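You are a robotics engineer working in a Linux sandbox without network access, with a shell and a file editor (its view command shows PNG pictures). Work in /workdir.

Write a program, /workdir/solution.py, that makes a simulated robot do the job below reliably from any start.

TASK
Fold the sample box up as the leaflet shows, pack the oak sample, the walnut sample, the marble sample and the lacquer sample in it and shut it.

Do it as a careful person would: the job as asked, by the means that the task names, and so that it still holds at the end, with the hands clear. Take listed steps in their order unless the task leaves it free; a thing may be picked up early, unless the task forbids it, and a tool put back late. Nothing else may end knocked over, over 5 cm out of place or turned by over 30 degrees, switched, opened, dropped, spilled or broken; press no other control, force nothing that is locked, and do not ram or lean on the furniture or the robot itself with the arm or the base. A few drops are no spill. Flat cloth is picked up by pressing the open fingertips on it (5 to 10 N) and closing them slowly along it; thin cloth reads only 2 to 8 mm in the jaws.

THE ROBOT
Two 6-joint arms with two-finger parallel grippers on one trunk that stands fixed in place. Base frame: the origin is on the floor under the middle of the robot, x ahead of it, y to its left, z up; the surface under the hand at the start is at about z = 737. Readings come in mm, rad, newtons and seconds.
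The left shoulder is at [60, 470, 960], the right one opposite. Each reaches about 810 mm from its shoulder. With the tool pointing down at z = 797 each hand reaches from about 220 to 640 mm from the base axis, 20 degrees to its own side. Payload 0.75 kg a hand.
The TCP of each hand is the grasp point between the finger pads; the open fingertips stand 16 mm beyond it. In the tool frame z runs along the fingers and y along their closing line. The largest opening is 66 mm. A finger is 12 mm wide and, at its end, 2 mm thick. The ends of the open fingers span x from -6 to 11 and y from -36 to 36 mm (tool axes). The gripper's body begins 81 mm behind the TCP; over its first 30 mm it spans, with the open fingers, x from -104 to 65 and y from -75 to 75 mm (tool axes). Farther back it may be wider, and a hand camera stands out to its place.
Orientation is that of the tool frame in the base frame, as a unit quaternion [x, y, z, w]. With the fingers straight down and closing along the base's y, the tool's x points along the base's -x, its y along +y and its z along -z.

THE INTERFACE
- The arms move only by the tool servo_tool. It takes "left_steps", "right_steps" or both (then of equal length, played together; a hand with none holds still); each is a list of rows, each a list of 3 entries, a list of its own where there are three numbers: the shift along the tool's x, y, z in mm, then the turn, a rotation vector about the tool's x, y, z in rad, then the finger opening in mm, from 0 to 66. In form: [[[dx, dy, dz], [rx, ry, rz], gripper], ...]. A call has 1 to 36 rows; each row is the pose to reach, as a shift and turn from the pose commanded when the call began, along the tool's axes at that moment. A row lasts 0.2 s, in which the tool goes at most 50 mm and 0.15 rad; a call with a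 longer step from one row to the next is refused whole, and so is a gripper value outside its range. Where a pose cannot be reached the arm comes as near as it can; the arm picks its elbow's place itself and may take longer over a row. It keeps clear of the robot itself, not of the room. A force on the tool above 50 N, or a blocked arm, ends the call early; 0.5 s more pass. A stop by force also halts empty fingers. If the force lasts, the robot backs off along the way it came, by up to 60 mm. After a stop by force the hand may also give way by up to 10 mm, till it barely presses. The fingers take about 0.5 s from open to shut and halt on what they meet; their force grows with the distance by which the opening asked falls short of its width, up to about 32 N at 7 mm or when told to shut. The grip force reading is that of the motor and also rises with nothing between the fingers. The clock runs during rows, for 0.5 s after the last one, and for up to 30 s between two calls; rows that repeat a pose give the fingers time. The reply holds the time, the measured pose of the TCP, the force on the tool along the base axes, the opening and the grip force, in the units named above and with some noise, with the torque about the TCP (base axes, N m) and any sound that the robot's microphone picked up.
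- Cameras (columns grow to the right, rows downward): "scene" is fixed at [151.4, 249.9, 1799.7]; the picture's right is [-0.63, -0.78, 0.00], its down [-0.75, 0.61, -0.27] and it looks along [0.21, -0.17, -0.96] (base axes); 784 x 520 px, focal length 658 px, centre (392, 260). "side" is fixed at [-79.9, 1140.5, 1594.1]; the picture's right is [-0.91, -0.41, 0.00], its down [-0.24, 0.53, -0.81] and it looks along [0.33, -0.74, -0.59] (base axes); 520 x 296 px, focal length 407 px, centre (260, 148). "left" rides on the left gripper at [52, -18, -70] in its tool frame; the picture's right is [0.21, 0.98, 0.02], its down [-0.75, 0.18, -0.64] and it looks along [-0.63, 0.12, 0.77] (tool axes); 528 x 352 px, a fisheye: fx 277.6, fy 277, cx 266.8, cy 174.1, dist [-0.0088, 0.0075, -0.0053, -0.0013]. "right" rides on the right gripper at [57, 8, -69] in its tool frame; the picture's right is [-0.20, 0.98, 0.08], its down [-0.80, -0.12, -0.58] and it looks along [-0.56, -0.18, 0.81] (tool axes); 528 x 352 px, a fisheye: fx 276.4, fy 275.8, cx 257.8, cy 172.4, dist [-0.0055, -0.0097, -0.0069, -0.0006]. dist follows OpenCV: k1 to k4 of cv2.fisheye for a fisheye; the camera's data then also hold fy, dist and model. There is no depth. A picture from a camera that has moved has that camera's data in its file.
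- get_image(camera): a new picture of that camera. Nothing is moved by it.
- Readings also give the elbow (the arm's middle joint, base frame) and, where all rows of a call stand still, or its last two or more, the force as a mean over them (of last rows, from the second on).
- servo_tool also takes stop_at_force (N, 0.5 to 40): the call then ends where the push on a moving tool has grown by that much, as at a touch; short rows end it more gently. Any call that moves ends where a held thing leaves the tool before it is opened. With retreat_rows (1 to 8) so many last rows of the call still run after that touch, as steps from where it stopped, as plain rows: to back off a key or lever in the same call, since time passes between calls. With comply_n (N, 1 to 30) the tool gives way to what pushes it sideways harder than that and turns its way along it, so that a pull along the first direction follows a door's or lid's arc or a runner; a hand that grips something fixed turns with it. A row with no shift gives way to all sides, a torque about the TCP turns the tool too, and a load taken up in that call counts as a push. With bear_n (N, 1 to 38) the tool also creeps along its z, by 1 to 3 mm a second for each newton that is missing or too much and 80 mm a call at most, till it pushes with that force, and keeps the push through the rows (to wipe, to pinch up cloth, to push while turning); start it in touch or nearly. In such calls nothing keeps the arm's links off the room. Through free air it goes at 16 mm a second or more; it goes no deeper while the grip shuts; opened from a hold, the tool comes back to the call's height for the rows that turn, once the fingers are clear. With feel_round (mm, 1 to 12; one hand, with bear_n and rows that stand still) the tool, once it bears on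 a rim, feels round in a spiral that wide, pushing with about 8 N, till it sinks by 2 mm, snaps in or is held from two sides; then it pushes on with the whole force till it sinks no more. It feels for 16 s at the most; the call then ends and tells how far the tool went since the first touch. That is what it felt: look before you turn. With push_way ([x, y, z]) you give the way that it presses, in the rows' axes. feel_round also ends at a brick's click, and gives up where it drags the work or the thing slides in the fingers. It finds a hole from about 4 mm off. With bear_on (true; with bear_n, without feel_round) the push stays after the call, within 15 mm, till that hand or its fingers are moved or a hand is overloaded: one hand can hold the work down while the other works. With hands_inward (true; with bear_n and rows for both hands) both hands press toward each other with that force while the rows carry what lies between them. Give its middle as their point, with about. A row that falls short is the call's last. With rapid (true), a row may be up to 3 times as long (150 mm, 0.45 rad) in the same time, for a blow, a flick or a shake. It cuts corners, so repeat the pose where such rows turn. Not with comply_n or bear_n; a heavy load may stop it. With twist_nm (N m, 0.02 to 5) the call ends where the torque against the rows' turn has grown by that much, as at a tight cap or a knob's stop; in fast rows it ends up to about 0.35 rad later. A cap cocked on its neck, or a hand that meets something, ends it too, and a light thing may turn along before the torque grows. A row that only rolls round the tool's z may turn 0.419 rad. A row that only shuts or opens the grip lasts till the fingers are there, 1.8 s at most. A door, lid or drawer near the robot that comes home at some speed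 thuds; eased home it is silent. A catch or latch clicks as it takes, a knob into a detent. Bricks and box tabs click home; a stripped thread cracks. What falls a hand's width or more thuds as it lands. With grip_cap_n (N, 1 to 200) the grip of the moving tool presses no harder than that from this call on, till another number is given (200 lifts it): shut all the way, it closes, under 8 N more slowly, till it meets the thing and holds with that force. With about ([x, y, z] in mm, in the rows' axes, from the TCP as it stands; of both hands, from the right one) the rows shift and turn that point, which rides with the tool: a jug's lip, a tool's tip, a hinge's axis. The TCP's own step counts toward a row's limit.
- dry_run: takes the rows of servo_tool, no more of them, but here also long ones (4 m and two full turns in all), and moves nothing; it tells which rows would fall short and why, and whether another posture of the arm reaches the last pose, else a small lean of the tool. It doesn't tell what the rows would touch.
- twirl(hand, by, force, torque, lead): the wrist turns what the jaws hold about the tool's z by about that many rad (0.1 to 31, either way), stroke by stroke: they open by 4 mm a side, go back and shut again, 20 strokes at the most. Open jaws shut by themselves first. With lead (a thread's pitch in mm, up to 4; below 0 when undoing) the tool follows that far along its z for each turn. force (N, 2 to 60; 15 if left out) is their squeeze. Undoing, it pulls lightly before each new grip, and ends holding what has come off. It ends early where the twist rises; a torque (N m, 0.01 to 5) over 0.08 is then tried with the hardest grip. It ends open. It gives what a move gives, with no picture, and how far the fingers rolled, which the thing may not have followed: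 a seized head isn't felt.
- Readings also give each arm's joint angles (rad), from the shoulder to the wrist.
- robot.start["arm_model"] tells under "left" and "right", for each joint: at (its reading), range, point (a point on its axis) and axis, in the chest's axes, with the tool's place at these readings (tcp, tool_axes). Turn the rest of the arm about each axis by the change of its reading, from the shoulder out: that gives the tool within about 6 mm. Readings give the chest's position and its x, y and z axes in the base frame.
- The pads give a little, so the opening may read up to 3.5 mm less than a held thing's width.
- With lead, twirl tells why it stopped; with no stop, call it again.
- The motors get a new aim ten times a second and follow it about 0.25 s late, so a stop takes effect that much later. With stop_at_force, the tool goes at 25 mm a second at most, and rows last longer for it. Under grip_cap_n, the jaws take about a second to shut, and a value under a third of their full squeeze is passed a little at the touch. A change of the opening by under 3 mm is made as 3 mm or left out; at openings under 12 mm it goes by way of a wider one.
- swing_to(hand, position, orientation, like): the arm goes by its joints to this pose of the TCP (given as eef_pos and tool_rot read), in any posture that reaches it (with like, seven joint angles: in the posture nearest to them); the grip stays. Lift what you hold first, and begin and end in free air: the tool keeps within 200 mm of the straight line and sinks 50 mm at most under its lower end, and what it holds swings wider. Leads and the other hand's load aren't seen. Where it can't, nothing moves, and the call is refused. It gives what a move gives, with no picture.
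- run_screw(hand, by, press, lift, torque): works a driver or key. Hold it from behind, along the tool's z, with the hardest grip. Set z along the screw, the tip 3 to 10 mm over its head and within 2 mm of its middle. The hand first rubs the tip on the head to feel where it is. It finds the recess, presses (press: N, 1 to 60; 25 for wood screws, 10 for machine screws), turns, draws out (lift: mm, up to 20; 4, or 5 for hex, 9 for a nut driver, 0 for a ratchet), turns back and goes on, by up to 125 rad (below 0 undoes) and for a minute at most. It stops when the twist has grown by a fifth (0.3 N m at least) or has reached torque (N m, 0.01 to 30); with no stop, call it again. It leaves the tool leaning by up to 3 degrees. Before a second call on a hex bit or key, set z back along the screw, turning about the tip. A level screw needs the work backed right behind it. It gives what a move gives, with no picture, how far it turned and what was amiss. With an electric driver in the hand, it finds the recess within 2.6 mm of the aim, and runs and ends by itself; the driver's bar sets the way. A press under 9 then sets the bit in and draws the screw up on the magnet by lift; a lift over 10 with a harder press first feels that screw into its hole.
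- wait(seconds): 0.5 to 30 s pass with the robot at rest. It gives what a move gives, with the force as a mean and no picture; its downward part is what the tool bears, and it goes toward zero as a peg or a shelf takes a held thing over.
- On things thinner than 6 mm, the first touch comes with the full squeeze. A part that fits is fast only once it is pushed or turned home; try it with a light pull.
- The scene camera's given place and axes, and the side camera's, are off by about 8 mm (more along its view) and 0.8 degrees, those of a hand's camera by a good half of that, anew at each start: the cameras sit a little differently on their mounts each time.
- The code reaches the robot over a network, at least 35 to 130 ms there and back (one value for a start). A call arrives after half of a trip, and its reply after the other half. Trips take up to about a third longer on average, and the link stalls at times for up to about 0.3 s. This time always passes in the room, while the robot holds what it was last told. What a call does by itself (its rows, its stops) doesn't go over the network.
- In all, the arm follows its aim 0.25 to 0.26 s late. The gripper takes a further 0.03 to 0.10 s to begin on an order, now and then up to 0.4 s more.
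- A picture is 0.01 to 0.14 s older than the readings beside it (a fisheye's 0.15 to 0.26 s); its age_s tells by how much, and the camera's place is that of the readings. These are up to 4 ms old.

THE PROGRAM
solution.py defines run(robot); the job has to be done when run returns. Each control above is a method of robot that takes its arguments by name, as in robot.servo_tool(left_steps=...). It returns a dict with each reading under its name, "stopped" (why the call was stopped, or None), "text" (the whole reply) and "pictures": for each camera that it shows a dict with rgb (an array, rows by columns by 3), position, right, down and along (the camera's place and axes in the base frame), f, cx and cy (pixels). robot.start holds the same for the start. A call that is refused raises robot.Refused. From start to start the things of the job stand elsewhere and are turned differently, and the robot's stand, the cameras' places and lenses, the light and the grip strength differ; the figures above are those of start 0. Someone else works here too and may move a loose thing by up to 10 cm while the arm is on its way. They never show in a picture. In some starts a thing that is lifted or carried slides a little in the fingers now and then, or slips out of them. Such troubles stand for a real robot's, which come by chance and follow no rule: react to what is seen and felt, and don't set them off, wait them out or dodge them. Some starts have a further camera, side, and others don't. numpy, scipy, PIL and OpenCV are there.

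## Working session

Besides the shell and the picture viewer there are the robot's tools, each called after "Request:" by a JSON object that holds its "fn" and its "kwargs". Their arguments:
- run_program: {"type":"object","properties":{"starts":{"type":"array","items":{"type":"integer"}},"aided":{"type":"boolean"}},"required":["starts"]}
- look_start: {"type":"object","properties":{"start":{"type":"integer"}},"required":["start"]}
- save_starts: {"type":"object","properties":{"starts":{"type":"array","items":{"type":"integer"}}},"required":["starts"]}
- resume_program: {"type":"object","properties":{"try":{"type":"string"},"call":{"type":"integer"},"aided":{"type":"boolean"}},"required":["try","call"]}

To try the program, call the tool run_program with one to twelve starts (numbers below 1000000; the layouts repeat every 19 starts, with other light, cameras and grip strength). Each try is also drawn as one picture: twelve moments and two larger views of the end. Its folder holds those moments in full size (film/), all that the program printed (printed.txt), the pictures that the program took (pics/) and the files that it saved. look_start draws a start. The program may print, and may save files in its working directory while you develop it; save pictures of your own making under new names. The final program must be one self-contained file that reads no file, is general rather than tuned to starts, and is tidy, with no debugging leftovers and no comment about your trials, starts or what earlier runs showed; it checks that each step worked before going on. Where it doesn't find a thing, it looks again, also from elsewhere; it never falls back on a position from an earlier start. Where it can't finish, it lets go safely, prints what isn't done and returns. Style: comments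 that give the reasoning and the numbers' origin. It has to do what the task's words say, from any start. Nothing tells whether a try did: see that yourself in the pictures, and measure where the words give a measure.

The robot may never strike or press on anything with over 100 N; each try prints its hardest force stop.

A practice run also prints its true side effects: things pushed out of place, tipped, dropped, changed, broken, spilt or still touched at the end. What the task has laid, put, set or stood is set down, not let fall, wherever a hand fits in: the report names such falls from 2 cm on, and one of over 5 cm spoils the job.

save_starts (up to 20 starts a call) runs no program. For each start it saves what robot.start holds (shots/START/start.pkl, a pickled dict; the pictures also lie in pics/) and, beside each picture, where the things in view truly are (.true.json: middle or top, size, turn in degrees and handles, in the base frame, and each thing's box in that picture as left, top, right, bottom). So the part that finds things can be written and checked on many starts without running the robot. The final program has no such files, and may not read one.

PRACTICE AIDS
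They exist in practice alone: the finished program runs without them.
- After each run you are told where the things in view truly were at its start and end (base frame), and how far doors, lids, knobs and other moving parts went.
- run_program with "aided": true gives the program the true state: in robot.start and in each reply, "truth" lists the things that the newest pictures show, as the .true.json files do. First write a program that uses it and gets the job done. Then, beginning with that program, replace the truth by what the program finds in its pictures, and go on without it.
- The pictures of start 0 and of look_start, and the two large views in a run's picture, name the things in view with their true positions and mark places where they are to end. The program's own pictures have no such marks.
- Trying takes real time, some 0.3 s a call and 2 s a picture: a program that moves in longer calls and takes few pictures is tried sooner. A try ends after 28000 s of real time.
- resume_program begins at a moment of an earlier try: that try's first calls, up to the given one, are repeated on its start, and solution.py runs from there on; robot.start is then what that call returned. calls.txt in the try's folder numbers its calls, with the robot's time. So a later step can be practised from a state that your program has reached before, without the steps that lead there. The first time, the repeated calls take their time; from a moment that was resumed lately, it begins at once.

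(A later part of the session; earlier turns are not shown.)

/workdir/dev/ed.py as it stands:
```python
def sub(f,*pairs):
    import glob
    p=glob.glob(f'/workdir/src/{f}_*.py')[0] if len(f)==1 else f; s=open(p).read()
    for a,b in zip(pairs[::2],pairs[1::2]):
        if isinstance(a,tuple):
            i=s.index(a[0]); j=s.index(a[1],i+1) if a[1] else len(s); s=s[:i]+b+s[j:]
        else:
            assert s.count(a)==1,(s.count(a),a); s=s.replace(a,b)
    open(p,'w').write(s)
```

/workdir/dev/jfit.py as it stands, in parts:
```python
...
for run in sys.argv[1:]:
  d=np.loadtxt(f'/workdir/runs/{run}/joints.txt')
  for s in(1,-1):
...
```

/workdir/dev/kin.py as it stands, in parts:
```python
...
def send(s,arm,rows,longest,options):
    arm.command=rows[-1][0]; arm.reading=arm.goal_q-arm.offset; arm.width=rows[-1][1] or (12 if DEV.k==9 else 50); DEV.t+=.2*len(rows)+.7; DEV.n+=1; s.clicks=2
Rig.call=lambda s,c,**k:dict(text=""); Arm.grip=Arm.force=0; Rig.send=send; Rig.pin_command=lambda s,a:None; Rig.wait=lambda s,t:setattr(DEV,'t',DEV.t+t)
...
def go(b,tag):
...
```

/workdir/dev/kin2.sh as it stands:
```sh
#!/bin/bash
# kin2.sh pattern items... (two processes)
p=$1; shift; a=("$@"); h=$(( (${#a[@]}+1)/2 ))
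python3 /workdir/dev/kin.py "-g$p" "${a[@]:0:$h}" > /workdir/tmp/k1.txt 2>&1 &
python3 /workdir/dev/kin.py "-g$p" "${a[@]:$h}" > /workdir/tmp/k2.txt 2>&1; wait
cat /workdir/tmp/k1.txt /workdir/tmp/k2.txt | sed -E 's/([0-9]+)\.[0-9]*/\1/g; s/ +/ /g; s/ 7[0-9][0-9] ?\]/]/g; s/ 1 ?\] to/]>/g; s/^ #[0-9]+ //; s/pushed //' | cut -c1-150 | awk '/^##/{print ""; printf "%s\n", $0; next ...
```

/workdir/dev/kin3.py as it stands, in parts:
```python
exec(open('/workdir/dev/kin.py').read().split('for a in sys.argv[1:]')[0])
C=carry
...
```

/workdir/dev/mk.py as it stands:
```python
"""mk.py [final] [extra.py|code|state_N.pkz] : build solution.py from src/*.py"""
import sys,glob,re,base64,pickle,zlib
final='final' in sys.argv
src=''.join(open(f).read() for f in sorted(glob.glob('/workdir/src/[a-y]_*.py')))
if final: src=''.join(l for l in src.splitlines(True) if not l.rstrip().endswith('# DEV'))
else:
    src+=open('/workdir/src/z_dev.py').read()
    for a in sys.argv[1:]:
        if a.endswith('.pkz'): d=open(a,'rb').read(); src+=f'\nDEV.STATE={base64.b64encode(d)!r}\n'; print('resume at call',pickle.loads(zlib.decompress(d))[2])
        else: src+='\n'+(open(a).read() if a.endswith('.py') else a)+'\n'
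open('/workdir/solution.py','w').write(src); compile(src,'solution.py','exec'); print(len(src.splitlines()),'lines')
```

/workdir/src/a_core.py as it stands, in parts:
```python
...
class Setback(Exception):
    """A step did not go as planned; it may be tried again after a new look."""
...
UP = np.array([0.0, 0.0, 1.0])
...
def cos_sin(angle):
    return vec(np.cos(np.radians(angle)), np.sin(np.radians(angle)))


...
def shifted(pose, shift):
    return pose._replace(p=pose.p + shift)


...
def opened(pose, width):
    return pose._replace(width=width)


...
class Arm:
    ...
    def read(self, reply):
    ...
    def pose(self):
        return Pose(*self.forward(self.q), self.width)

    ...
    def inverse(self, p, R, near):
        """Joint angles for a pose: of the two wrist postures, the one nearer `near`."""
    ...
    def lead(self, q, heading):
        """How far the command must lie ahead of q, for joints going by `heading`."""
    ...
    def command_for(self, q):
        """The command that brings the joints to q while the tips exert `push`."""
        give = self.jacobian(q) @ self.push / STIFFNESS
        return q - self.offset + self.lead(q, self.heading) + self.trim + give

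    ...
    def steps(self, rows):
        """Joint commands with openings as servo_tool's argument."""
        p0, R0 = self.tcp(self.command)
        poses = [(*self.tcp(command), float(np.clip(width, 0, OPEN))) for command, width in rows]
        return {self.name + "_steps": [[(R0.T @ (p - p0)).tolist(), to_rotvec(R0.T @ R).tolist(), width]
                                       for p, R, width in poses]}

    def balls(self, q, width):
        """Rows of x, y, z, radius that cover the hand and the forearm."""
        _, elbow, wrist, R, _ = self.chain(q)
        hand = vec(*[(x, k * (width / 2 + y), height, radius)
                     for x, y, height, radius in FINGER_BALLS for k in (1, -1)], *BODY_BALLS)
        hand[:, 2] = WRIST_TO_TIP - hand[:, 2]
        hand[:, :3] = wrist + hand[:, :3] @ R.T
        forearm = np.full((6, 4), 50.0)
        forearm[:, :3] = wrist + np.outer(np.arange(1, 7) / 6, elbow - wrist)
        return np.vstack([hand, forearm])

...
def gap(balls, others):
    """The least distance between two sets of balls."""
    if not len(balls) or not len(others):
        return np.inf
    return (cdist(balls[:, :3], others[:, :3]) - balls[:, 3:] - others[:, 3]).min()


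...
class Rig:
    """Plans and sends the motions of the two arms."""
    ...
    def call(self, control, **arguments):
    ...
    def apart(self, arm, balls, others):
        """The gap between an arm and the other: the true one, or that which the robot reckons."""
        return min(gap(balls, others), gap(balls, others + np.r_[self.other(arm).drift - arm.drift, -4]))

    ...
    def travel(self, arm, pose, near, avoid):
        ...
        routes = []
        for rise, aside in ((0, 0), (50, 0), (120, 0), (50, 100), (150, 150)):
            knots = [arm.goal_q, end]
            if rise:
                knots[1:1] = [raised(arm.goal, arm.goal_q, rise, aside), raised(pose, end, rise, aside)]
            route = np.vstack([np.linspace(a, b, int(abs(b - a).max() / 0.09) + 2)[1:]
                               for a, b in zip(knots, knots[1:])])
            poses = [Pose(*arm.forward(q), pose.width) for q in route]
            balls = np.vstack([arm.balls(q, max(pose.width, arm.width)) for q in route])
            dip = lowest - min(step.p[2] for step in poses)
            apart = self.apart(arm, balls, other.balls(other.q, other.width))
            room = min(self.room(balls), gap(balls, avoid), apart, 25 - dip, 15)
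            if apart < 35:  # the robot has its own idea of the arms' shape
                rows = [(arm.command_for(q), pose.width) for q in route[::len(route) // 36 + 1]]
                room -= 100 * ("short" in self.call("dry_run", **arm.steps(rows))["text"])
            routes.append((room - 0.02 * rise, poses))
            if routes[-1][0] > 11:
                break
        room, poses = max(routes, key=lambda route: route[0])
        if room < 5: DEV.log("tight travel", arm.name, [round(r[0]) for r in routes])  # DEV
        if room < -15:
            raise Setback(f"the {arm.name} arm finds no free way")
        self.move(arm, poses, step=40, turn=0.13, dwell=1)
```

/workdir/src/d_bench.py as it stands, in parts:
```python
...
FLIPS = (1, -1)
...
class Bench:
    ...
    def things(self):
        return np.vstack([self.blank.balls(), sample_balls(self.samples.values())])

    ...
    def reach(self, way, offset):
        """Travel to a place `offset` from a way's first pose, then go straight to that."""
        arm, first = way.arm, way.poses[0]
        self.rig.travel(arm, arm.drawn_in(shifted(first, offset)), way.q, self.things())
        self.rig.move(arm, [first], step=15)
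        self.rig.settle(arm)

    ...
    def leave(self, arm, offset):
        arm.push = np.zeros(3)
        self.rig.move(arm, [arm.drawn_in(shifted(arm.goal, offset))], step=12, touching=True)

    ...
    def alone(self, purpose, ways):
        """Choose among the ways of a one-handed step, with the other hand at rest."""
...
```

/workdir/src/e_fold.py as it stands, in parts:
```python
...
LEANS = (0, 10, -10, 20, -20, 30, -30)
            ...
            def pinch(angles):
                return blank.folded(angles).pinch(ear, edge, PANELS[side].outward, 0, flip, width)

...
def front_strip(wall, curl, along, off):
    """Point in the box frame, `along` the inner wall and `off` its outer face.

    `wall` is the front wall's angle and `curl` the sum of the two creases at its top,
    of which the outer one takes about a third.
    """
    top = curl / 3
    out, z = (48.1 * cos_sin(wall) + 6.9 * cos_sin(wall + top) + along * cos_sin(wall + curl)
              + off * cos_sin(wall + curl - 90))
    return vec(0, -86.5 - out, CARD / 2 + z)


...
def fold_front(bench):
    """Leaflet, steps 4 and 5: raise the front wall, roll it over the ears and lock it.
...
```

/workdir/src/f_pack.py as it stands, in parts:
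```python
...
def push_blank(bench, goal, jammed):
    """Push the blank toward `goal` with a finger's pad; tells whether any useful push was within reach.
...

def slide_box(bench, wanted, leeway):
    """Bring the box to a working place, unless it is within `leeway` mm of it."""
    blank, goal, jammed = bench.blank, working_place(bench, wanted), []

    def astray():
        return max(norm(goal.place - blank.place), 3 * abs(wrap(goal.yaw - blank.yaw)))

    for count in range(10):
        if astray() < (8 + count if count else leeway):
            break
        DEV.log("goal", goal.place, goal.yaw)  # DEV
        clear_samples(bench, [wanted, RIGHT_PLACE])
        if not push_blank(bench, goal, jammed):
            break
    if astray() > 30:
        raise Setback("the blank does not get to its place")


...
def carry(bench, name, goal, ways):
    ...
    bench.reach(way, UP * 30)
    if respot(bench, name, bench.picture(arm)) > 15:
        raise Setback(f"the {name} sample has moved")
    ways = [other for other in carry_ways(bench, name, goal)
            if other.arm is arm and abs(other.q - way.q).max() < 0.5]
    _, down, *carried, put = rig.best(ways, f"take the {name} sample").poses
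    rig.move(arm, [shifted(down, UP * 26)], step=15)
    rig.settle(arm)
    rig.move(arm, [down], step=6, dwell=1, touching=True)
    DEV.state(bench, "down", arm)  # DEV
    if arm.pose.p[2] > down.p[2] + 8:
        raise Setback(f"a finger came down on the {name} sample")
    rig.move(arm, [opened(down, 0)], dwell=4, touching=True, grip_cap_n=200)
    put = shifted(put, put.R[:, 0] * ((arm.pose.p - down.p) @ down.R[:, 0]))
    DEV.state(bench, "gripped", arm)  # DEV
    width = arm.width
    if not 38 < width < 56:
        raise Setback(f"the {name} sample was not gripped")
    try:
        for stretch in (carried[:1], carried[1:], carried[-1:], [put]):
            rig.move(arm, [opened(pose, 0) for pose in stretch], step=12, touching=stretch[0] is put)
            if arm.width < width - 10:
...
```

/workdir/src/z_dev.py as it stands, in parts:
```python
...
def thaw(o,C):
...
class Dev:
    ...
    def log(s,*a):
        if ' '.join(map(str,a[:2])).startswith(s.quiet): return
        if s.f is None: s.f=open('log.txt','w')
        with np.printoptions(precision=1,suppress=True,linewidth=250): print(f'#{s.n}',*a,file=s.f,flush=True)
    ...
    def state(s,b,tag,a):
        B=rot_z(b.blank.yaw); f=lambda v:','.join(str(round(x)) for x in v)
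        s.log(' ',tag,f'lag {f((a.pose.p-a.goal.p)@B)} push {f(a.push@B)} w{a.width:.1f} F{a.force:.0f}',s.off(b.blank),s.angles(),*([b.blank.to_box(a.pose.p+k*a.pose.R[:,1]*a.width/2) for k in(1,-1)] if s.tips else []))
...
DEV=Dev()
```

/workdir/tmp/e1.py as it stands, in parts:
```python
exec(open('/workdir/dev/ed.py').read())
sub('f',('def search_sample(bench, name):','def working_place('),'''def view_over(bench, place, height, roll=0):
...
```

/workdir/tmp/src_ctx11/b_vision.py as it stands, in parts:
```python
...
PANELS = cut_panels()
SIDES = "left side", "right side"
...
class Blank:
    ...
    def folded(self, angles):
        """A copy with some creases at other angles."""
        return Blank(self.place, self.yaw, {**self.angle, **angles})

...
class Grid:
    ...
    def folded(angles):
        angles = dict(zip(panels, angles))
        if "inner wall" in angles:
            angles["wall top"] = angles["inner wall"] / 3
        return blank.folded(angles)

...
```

```bash
cd /workdir && cat > tmp/q.py <<'E'
src=open('/workdir/dev/kin.py').read(); exec(src[:src.index("def go(")])
DEV.f=io.StringIO(); DEV.k=9
T0=Rig.travel; M0=Rig.move
def pairs(A,B):
    D=cdist(A[:,:3],B[:,:3])-A[:,3:]-B[:,3]; o=np.argsort(D.ravel())[:3]
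    return ' '.join(f'{np.unravel_index(k,D.shape)[0]}-{np.unravel_index(k,D.shape)[1]}:{D.ravel()[k]:.0f}' for k in o)
LF=lock_front
def lock_front(b,thumb):
    L,R=b.rig.arms; r=J[(J[:,0]<=N)&(J[:,1]==-1)][-1]; R.reading=r[10:16]-R.offset
    def move(s,arm,poses,**k):
        q=arm.goal_q; print('thumb',thumb.option,len(poses))
        for i,p in enumerate(poses):
            q=arm.inverse(p.p,p.R,q); A,B=L.balls(q-L.offset+L.lead(q,0),0),R.balls(r[16:22]-R.offset,8); A[:,:3]-=L.shift; B[:,:3]-=R.shift
            if gap(A,B)<25: print(' ',i+1,p.p.round(),'true',pairs(L.balls(q,0),R.balls(R.q,8)),' cmd',pairs(A,B))
        raise Setback('x')
    Rig.move=move
    try: LF(b,thumb)
    finally: Rig.move=M0
for a in sys.argv[1:]:
    run,look,N=a.split(':'); N=int(N); J=np.loadtxt(f'runs/{run}/joints.txt')
    b=thaw(pickle.loads(zlib.decompress(open(f'runs/{run}/look_{int(look):04d}.pkz','rb').read()))[0],{}); b.blank.angle['inner wall']=max(b.blank.angle['inner wall'],25); print(a)
    try: fold_front(b)
    except Setback as e: pass
E
python3 tmp/q.py 116_start12:594:622 116_start12:653:680; ls runs/116_start1/look_04* runs/116_start8/look_04*|tr '\n' ' '; grep -h pinch runs/116_start{1,8}/log.txt | cut -c1-30
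```

```text
116_start12:594:622
thumb (28, 42, 1) 16
  13 [397. -18. 886.] true 17-19:-0 17-18:9 2-13:17  cmd 17-18:5 17-19:6 16-18:18
  14 [366. -65. 864.] true 11-18:17 17-19:20 17-20:20  cmd 17-19:6 17-20:13 16-19:21
  15 [367. -65. 839.] true 0-15:15 1-15:17 2-15:22  cmd 0-15:6 1-15:7 17-19:11
  16 [366. -65. 814.] true 0-15:13 2-15:15 1-15:16  cmd 0-15:-3 1-15:0 2-15:2
116_start12:653:680
thumb (20, 42, 1) 14
  11 [415.  36. 869.] true 17-18:-4 17-14:12 17-19:18  cmd 17-18:7 17-14:12 16-18:29
  12 [400.  -5. 852.] true 17-18:-6 17-19:-1 0-11:10  cmd 17-18:-11 17-19:4 0-11:10
  13 [379. -45. 834.] true 0-15:10 1-15:10 2-15:12  cmd 17-19:2 1-15:7 17-18:8
  14 [352. -83. 814.] true 2-15:16 0-15:17 1-15:21  cmd 2-15:4 0-15:5 1-15:9
runs/116_start1/look_0417.pkz runs/116_start1/look_0427.pkz runs/116_start1/look_0483.pkz runs/116_start8/look_0402.pkz runs/116_start8/look_0416.pkz runs/116_start8/look_0433.pkz runs/116_start8/look_0454.pkz runs/116_start8/look_0465.pkz #454   pinch lag -2,-1,1 push 
#491   pinch lag 1,2,2 push 0,
```

```bash
cd /workdir && sed -n '/^CARD/,/^class Grid/p' src/b_vision.py | head -150
```

```text
CARD = 3.0  # thickness; the creases lie halfway through it


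def mirrored(half):
    return half + [(-x, y) for x, y in half[::-1]]


def cut_panels():
    panels = {
        "floor": Panel(None, 0, 0, mirrored([(91.5, -86.5), (91.5, 86.5)])),
        "front wall": Panel("floor", -90, 86.5, mirrored([(91.5, -134.6), (91.5, -86.5)])),
        "wall top": Panel("front wall", -90, 134.6, mirrored([(88.5, -141.5), (88.5, -134.6)])),
        "inner wall": Panel("wall top", -90, 141.5, mirrored(
            [(32, -188), (35, -191), (65, -191), (68, -188), (86, -188), (88.5, -141.5)])),
        "back wall": Panel("floor", 90, 86.5, mirrored([(91.5, 86.5), (91.5, 134.5)])),
        "lid": Panel("back wall", 90, 134.5, mirrored([(88.5, 134.5), (88.5, 297)])),
        "flap": Panel("lid", 90, 297, mirrored([(82.3, 297), (70.5, 336.5)])),
    }
    pairs = {
        "side": Panel("floor", 0, 91.5, [(91.5, -83), (139.5, -83), (139.5, 83), (91.5, 83)]),
        "front ear": Panel("side", -90, 83, [(93.5, -143.7), (127, -143.7), (137.5, -123),
                                             (137.5, -83), (93.5, -83)]),
        "back ear": Panel("side", 90, 83, [(93.5, 83), (137.5, 83), (137.5, 120),
                                           (127, 137.7), (93.5, 137.7)]),
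        "wing": Panel("lid", 0, 87, [(87, 140), (97, 143), (106, 151), (115, 162),
                                     (127, 182), (127, 275), (87, 290)]),
    }
    for name, (parent, outward, crease, outline) in pairs.items():
        for which in ("right ", "left "):
            panels[which + name] = Panel(which + parent if parent in pairs else parent,
                                         outward, crease, outline)
            outward, outline = wrap(180 - outward), [(-x, y) for x, y in outline[::-1]]
    return panels


def rim_points():
    """Points about 5 mm apart round every panel, their outward normals, their panels."""
    points, normals, owners = [], [], []
    for index, panel in enumerate(PANELS.values()):
        corners = np.array([(x, y, CARD / 2) for x, y in panel.outline])
        for a, b in zip(corners, np.roll(corners, -1, axis=0)):
            for point in np.linspace(a, b, int(norm(b - a) / 5) + 1, endpoint=False):
                points.append(point)
                normals.append(np.cross(b - a, UP) / norm(b - a) * (norm(point - a) > 0))
                owners.append(index)
    return np.array(points), np.array(normals), np.array(owners)


PANELS = cut_panels()
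SIDES = "left side", "right side"
RIM, RIM_NORMAL, RIM_OWNER = rim_points()
# The rim is a cut edge where no other panel lies close beyond it.
RIM_CUT = cdist(RIM + 1e3 * RIM_NORMAL, RIM - 1e3 * RIM_NORMAL).min(axis=1) > 6


class Blank:
    """Where the blank lies and how far each crease is folded."""

    def __init__(self, place, yaw, angles=()):
        self.place, self.yaw = np.array(place, float), yaw
        self.angle = {**dict.fromkeys(PANELS, 0.0), **dict(angles)}

    def folded(self, angles):
        """A copy with some creases at other angles."""
        return Blank(self.place, self.yaw, {**self.angle, **angles})

    def slid(self, shift, turn, pivot):
        """A copy that has turned about a point of the box frame while that has shifted."""
        return Blank(self.to_base(pivot + rot_z(turn / 2) @ shift - rot_z(turn) @ pivot), self.yaw + turn, self.angle)

    def to_base(self, points):
        return np.asarray(points, float) @ rot_z(self.yaw).T + self.place

    def to_box(self, points):
        return (points - self.place) @ rot_z(self.yaw)

    def frames(self):
        """For each panel the turn and shift from the flat blank to the base frame."""
        frames = {None: (rot_z(self.yaw), self.place)}
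        for name, panel in PANELS.items():
            R, shift = frames[panel.parent]
            if self.angle[name]:
                fold = tipped(panel.outward, -self.angle[name])
                crease = vec(*cos_sin(panel.outward) * panel.crease, CARD / 2)
                R, shift = R @ fold, shift + R @ (crease - fold @ crease)
            frames[name] = R, shift
        return frames

    def rim(self):
        """The panels' rim points, their outward normals and the normals of their faces."""
        frames = self.frames()
        R, shift = (np.array([frames[name][k] for name in PANELS])[RIM_OWNER] for k in (0, 1))
        return (np.einsum("nij,nj->ni", R, RIM) + shift,
                np.einsum("nij,nj->ni", R, RIM_NORMAL), R[:, :, 2])

    def height(self, panel):
        return self.rim()[0][RIM_OWNER == list(PANELS).index(panel), 2].max() - self.place[2]

    def balls(self):
        """Small balls along the edges and across the faces of what stands off the table."""
        rim = self.rim()[0]
        lid = rim[RIM_OWNER == list(PANELS).index("lid")]
        points = np.vstack([rim[::2], (lid[::6] + lid.mean(axis=0)) / 2])
        points = points[points[:, 2] > self.place[2] + 10]
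        return np.column_stack([points, np.full(len(points), CARD / 2)])

    def touch(self, point, closing, lean=0, tilt=0, flip=1, width=OPEN, finger=0):
        """The pose that puts a fingertip's lower corner at a point of the box frame.

        `finger` is 1 for the one on the side of the bearing `closing`, -1 for the
        other and 0 for the middle between them.
        """
        R = hand_axes(closing, lean, tilt, flip)
        corner = vec(-6 * np.sign(round(R[2, 0], 2)), finger * flip * width / 2, 0)
        return Pose(self.to_base(point - R @ corner), rot_z(self.yaw) @ R, width)

    def pinch(self, panel, point, coming_from, lean, flip, width):
        """The pose of jaws round a panel; point and bearing are those in the flat blank."""
        R, shift = self.frames()[panel]
        return Pose(R @ vec(*point, CARD / 2) + shift, R @ hand_axes(coming_from, lean, -90, flip), width)


def filled(outlines, shape):
    """Mask of the panels, given their rim points' places in a picture or a map."""
    mask = np.zeros(shape, np.uint8)
    corners = np.round(np.clip(outlines, -3000, 3000) * 8).astype(np.int32)
    for index in range(len(PANELS)):
        cv2.fillPoly(mask, [corners[RIM_OWNER == index]], 1, shift=3)
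    return mask


# Rim points found in a picture: which ones, on which face, where, the edge's normal
# there, and how many points were due to be found.
Edges = namedtuple("Edges", "index face uv normal due")


def find_edges(view, blank, search):
    """Steps from card to table within `search` pixels of the model's silhouette."""
    points, outward, faces = blank.rim()
    uv = view.project(points)
    along = view.project(points + np.cross(faces, outward)) - uv
    normal = along[:, ::-1] * [1, -1] / (norm(along)[:, None] + 1e-9)
    normal *= np.sign(((view.project(points + outward) - uv) * normal).sum(1))[:, None]
    # Of the card's two faces, the one that lies farther out makes the silhouette.
    to_face = view.project(points + faces * CARD / 2) - uv
    face = np.sign((to_face * normal).sum(1))[:, None]
    covered = filled(uv, view.light.shape).astype(np.float32)
    uv = uv + face * to_face

    def across(steps):
```

```bash
cd /workdir && python3 - <<'E'
exec(open('/workdir/dev/ed.py').read())
sub('f','''def slide_box(bench, wanted, leeway):''','''def haul_box(bench, goal):
    """Draw the box to `goal` by a side wall; tells whether one stood within reach."""
    blank, rig = bench.blank, bench.rig

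    def make(side, y, lean, flip):
        outward = PANELS[side].outward
        return [place.folded(blank.angle).pinch(side, 126 * cos_sin(outward) + (0, y), outward, lean, flip, 30)
                for place in (blank, goal)]

    options = list(product([side for side in SIDES if blank.angle[side] > 65], (0, 40, -40), LEANS, FLIPS))
    ways = [way for arm in rig.arms for way in rig.ways(
        arm, make, options, lambda side, y, lean, flip: 0.05 * abs(y) + 0.3 * abs(lean), bench.things() - [0, 0, 0, 8])]
    if ways:
        way = bench.alone("draw the box along", ways)
        arm, (start, end) = way.arm, [opened(pose, 0) for pose in way.poses]
        bench.reach(way, UP * 45)
        rig.move(arm, [start], dwell=3, touching=True, grip_cap_n=200)
        # Lifted a little, the wall cannot press the floor on the table.
        rig.move(arm, [shifted(start, 3 * UP), shifted(end, 3 * UP), end], step=8, turn=0.05, touching=True)
        DEV.state(bench, "pushed by haul", arm)  # DEV
        rig.move(arm, way.poses[1:], dwell=3, touching=True)
        blank.place, blank.yaw = goal.place, goal.yaw
        bench.leave(arm, UP * 45)
        bench.look(arm, 70)
    return bool(ways)


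def slide_box(bench, wanted, leeway):''',
'if not push_blank(bench, goal, jammed):','if not (haul_box(bench, goal) or push_blank(bench, goal, jammed)):',
('''    rig.move(arm, [down], step=6, dwell=1, touching=True)''','''    put = shifted(put, put.R'''),
'''    # Far out, the calibration may be 6 mm off in height, so the hand feels for the table.
    rig.move(arm, [down], step=6, touching=True)
    arm.push = -7 * UP
    rig.move(arm, [shifted(down, -3 * UP)], dwell=1)
    DEV.state(bench, "down", arm)  # DEV
    arm.push, rise = np.zeros(3), arm.pose.p[2] + 2 - down.p[2]
    if rise > 10:
        raise Setback(f"a finger came down on the {name} sample")
    down = shifted(down, UP * rise)
    rig.move(arm, [down], touching=True)
    rig.move(arm, [opened(down, 33)], dwell=4, touching=True, grip_cap_n=200)
''')
sub('a','np.full((6, 4), 50.0)','np.full((6, 4), 55.0)',
('''            room = min(self.room(balls), gap(balls, avoid), apart''','''        if room < -15:'''),
'''            rooms = np.minimum([apart, self.room(balls), gap(balls, avoid), 25 - dip], 15)
            if apart < 35:  # the robot has its own idea of the arms' shape
                rows = [(arm.command_for(q), pose.width) for q in route[::len(route) // 36 + 1]]
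                rooms[0] -= 100 * ("short" in self.call("dry_run", **arm.steps(rows))["text"])
            routes.append((rooms.sum() - 0.02 * rise, rooms.min(), poses))
            if rooms.min() > 11:
                break
        _, room, poses = max(routes, key=lambda route: route[0])
        if room < 5: DEV.log("tight travel", arm.name, [round(r[0]) - 45 for r in routes])  # DEV
''')
E
grep -n "put = shifted" -B3 -A6 src/f_pack.py; python3 dev/mk.py "DEV.patience=12"; dev/kin2.sh "FAIL|tight|draw" 0 1 2 3 4 5 6 7 8 9 10 11 12 13 14 16 18 | tr '\n' ' ' | sed -E 's/ n=[0-9]+ cpu=[0-9]+//g; s/tight travel//g; s/plan draw the box along//g; s/##/\n/g'
```

```text
338-    down = shifted(down, UP * rise)
339-    rig.move(arm, [down], touching=True)
340-    rig.move(arm, [opened(down, 33)], dwell=4, touching=True, grip_cap_n=200)
341:    put = shifted(put, put.R[:, 0] * ((arm.pose.p - down.p) @ down.R[:, 0]))
342-    DEV.state(bench, "gripped", arm)  # DEV
343-    width = arm.width
344-    if not 38 < width < 56:
345-        raise Setback(f"the {name} sample was not gripped")
346-    try:
347-        for stretch in (carried[:1], carried[1:], carried[-1:], [put]):
2628 lines
 
 0 FAIL 1 calibrate the hands: the lacquer sample was not gripped t=17  
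 1 FAIL 1 calibrate the hands: the oak sample was not gripped t=13  
 2 FAIL 1 calibrate the hands: the oak sample was not gripped t=15  
 3 FAIL 1 calibrate the hands: the walnut sample was not gripped t=14  
 4 FAIL 1 calibrate the hands: the walnut sample was not gripped t=14  
 5 FAIL 1 calibrate the hands: the walnut sample was not gripped t=14  
 6 FAIL 1 calibrate the hands: the lacquer sample was not gripped t=14  
 7 FAIL 1 calibrate the hands: the marble sample was not gripped t=14  
 8 FAIL 1 calibrate the hands: the lacquer sample was not gripped t=12  
 9 FAIL 1 calibrate the hands: the oak sample was not gripped t=13  
 10 FAIL 1 calibrate the hands: the marble sample was not gripped t=15  
 11 FAIL 1 calibrate the hands: the marble sample was not gripped t=15  
 12 FAIL 1 calibrate the hands: the oak sample was not gripped t=15  
 13 FAIL 1 calibrate the hands: the oak sample was not gripped t=14  
 14 FAIL 1 calibrate the hands: the walnut sample was not gripped t=12  
 16 FAIL 1 calibrate the hands: the walnut sample was not gripped t=16  
 18 FAIL 1 calibrate the hands: the walnut sample was not gripped t=17  
```

```bash
cd /workdir && sed -i 's/arm.width=rows\[-1\]\[1\] or (12/arm.width=rows[-1][1]*(rows[-1][1]!=33) or (12/' dev/kin.py && dev/kin2.sh "FAIL|tight|draw" 0 1 2 3 4 5 6 7 8 9 10 11 12 13 14 16 18 | tr '\n' ' ' | sed -E "s/ n=[0-9]+ cpu=[0-9]+//g; s/tight travel//g; s/plan draw the box along//g; s/##/\n/g; s/[',]//g; s/ +/ /g"
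```

```text
 
 0 ok t=1273 left (left side -40 0 -1) 13 13 | left [-8 -9 -10 -9 -11] | 
 1 ok t=1189 left (left side -40 0 -1) 19 19 | left [-8 -9 -10 -9 -11] | 
 2 ok t=1193 left (left side -40 0 -1) 16 16 | left [-8 -9 -10 -9 -11] | 
 3 ok t=1224 left (left side 0 0 -1) 9 9 | left [-8 -9 -10 -9 -11] | 
 4 ok t=1147 left (left side -40 0 -1) 14 14 | left [-8 -9 -10 -9 -11] | 
 5 ok t=1359 left (left side 0 0 -1) 8 8 | left [-8 -9 -11 -9 -11] | 
 6 ok t=1266 left (left side -40 0 -1) 11 11 | left [-8 -9 -10 -9 -11] | 
 7 ok t=1226 left (left side -40 0 -1) 16 16 | left [-8 -9 -10 -9 -11] | 
 8 ok t=1227 left (left side 40 0 -1) 14 14 | left [-20 -21 -23 -21 -23] | left [0 -3 -13 -3 1] | 
 9 ok t=1221 left (left side -40 0 -1) 19 19 | left [-8 -9 -10 -9 -11] | 
 10 ok t=1256 left (left side -40 0 -1) 19 19 | left [-8 -9 -10 -9 -11] | 
 11 ok t=1190 right (left side -40 0 -1) 17 17 | left [-8 -9 -10 -9 -11] | 
 12 ok t=1314 left (right side 40 10 1) 14 14 | left [-23 -22 -37 -18 -20] | 
 13 ok t=1227 right (left side -40 0 -1) 18 18 | left [-18 -19 -21 -19 -21] | left [0 -3 -12 -3 1] | 
 14 ok t=1235 left (left side -40 0 -1) 18 18 | left [-8 -9 -10 -9 -11] | 
 16 ok t=1274 left (left side -40 0 -1) 15 15 | left [-8 -9 -10 -9 -11] | 
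 18 ok t=1170 left (left side -40 0 -1) 19 19 | left [-8 -9 -10 -9 -11] | 
```

```bash
cd /workdir && cat > tmp/q.py <<'E'
src=open('/workdir/dev/kin.py').read(); i=src.index("PAT=("); exec(src[:i])
T0=Rig.travel
def travel(s,arm,pose,near,avoid):
    if DEV.k==9 and arm is s.left:
        M0=Rig.move
        def move(s,a,poses,**k):
            q=a.goal_q; out=[]
            for p in poses:
                q=a.inverse(p.p,p.R,q); B=a.balls(q,max(p.width,a.width)); r=[s.apart(a,B,s.right.balls(s.right.q,s.right.width)),s.room(B),gap(B,avoid)]
                if min(r)<8: out.append(f"{len(out)}:{np.round(r).astype(int)}")
            if out: print(len(poses),pose.p.round(),a.width,pose.width,*out)
            M0(s,a,poses,**k)
        Rig.move=move
        try: return T0(s,arm,pose,near,avoid)
        finally: Rig.move=M0
    T0(s,arm,pose,near,avoid)
Rig.travel=travel
exec(src[i:])
E
python3 tmp/q.py -gFAIL 8 12 1
```

```text
13 [ 319. -111.  810.] 66.0 0 0:[ 0 89 71] 1:[ 3 53 40] 2:[-14  13  11]
31 [290. 380. 960.] 12 66.0 0:[ 4 35 34]
## 8 ok t=1227 n=416 cpu=18
26 [372. -69. 817.] 66.0 0 0:[ 7 47 13] 1:[-5 42  3]
## 12 ok t=1314 n=462 cpu=16
13 [ 322. -108.  815.] 66.0 0 0:[-8 32 14]
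## 1 ok t=1189 n=391 cpu=17
```

```bash
cd /workdir && python3 - <<'E'
exec(open('/workdir/dev/ed.py').read())
sub('a','''            balls = np.vstack([arm.balls(q, max(pose.width, arm.width)) for q in route])''',
'''            # The fingers take up to five rows to shut.
            balls = np.vstack([arm.balls(q, max(pose.width, arm.width * (row < 5))) for row, q in enumerate(route)])''')
E
python3 dev/mk.py "DEV.patience=12"; dev/kin2.sh "FAIL|tight" 0 1 2 3 4 5 6 7 8 9 10 11 12 13 14 16 18 | tr '\n' ' ' | sed -E "s/ t=[0-9]+ n=[0-9]+ cpu=[0-9]+//g; s/tight travel//g; s/[',]//g; s/ +/ /g"
```

```text
2629 lines
 ## 0 ok ## 1 ok ## 2 ok ## 3 ok ## 4 ok ## 5 ok ## 6 ok ## 7 ok ## 8 ok left [0 -3 -13 -3 1] | ## 9 ok ## 10 ok ## 11 ok ## 12 ok ## 13 ok left [0 -3 -12 -3 1] | ## 14 ok ## 16 ok ## 18 ok 
```

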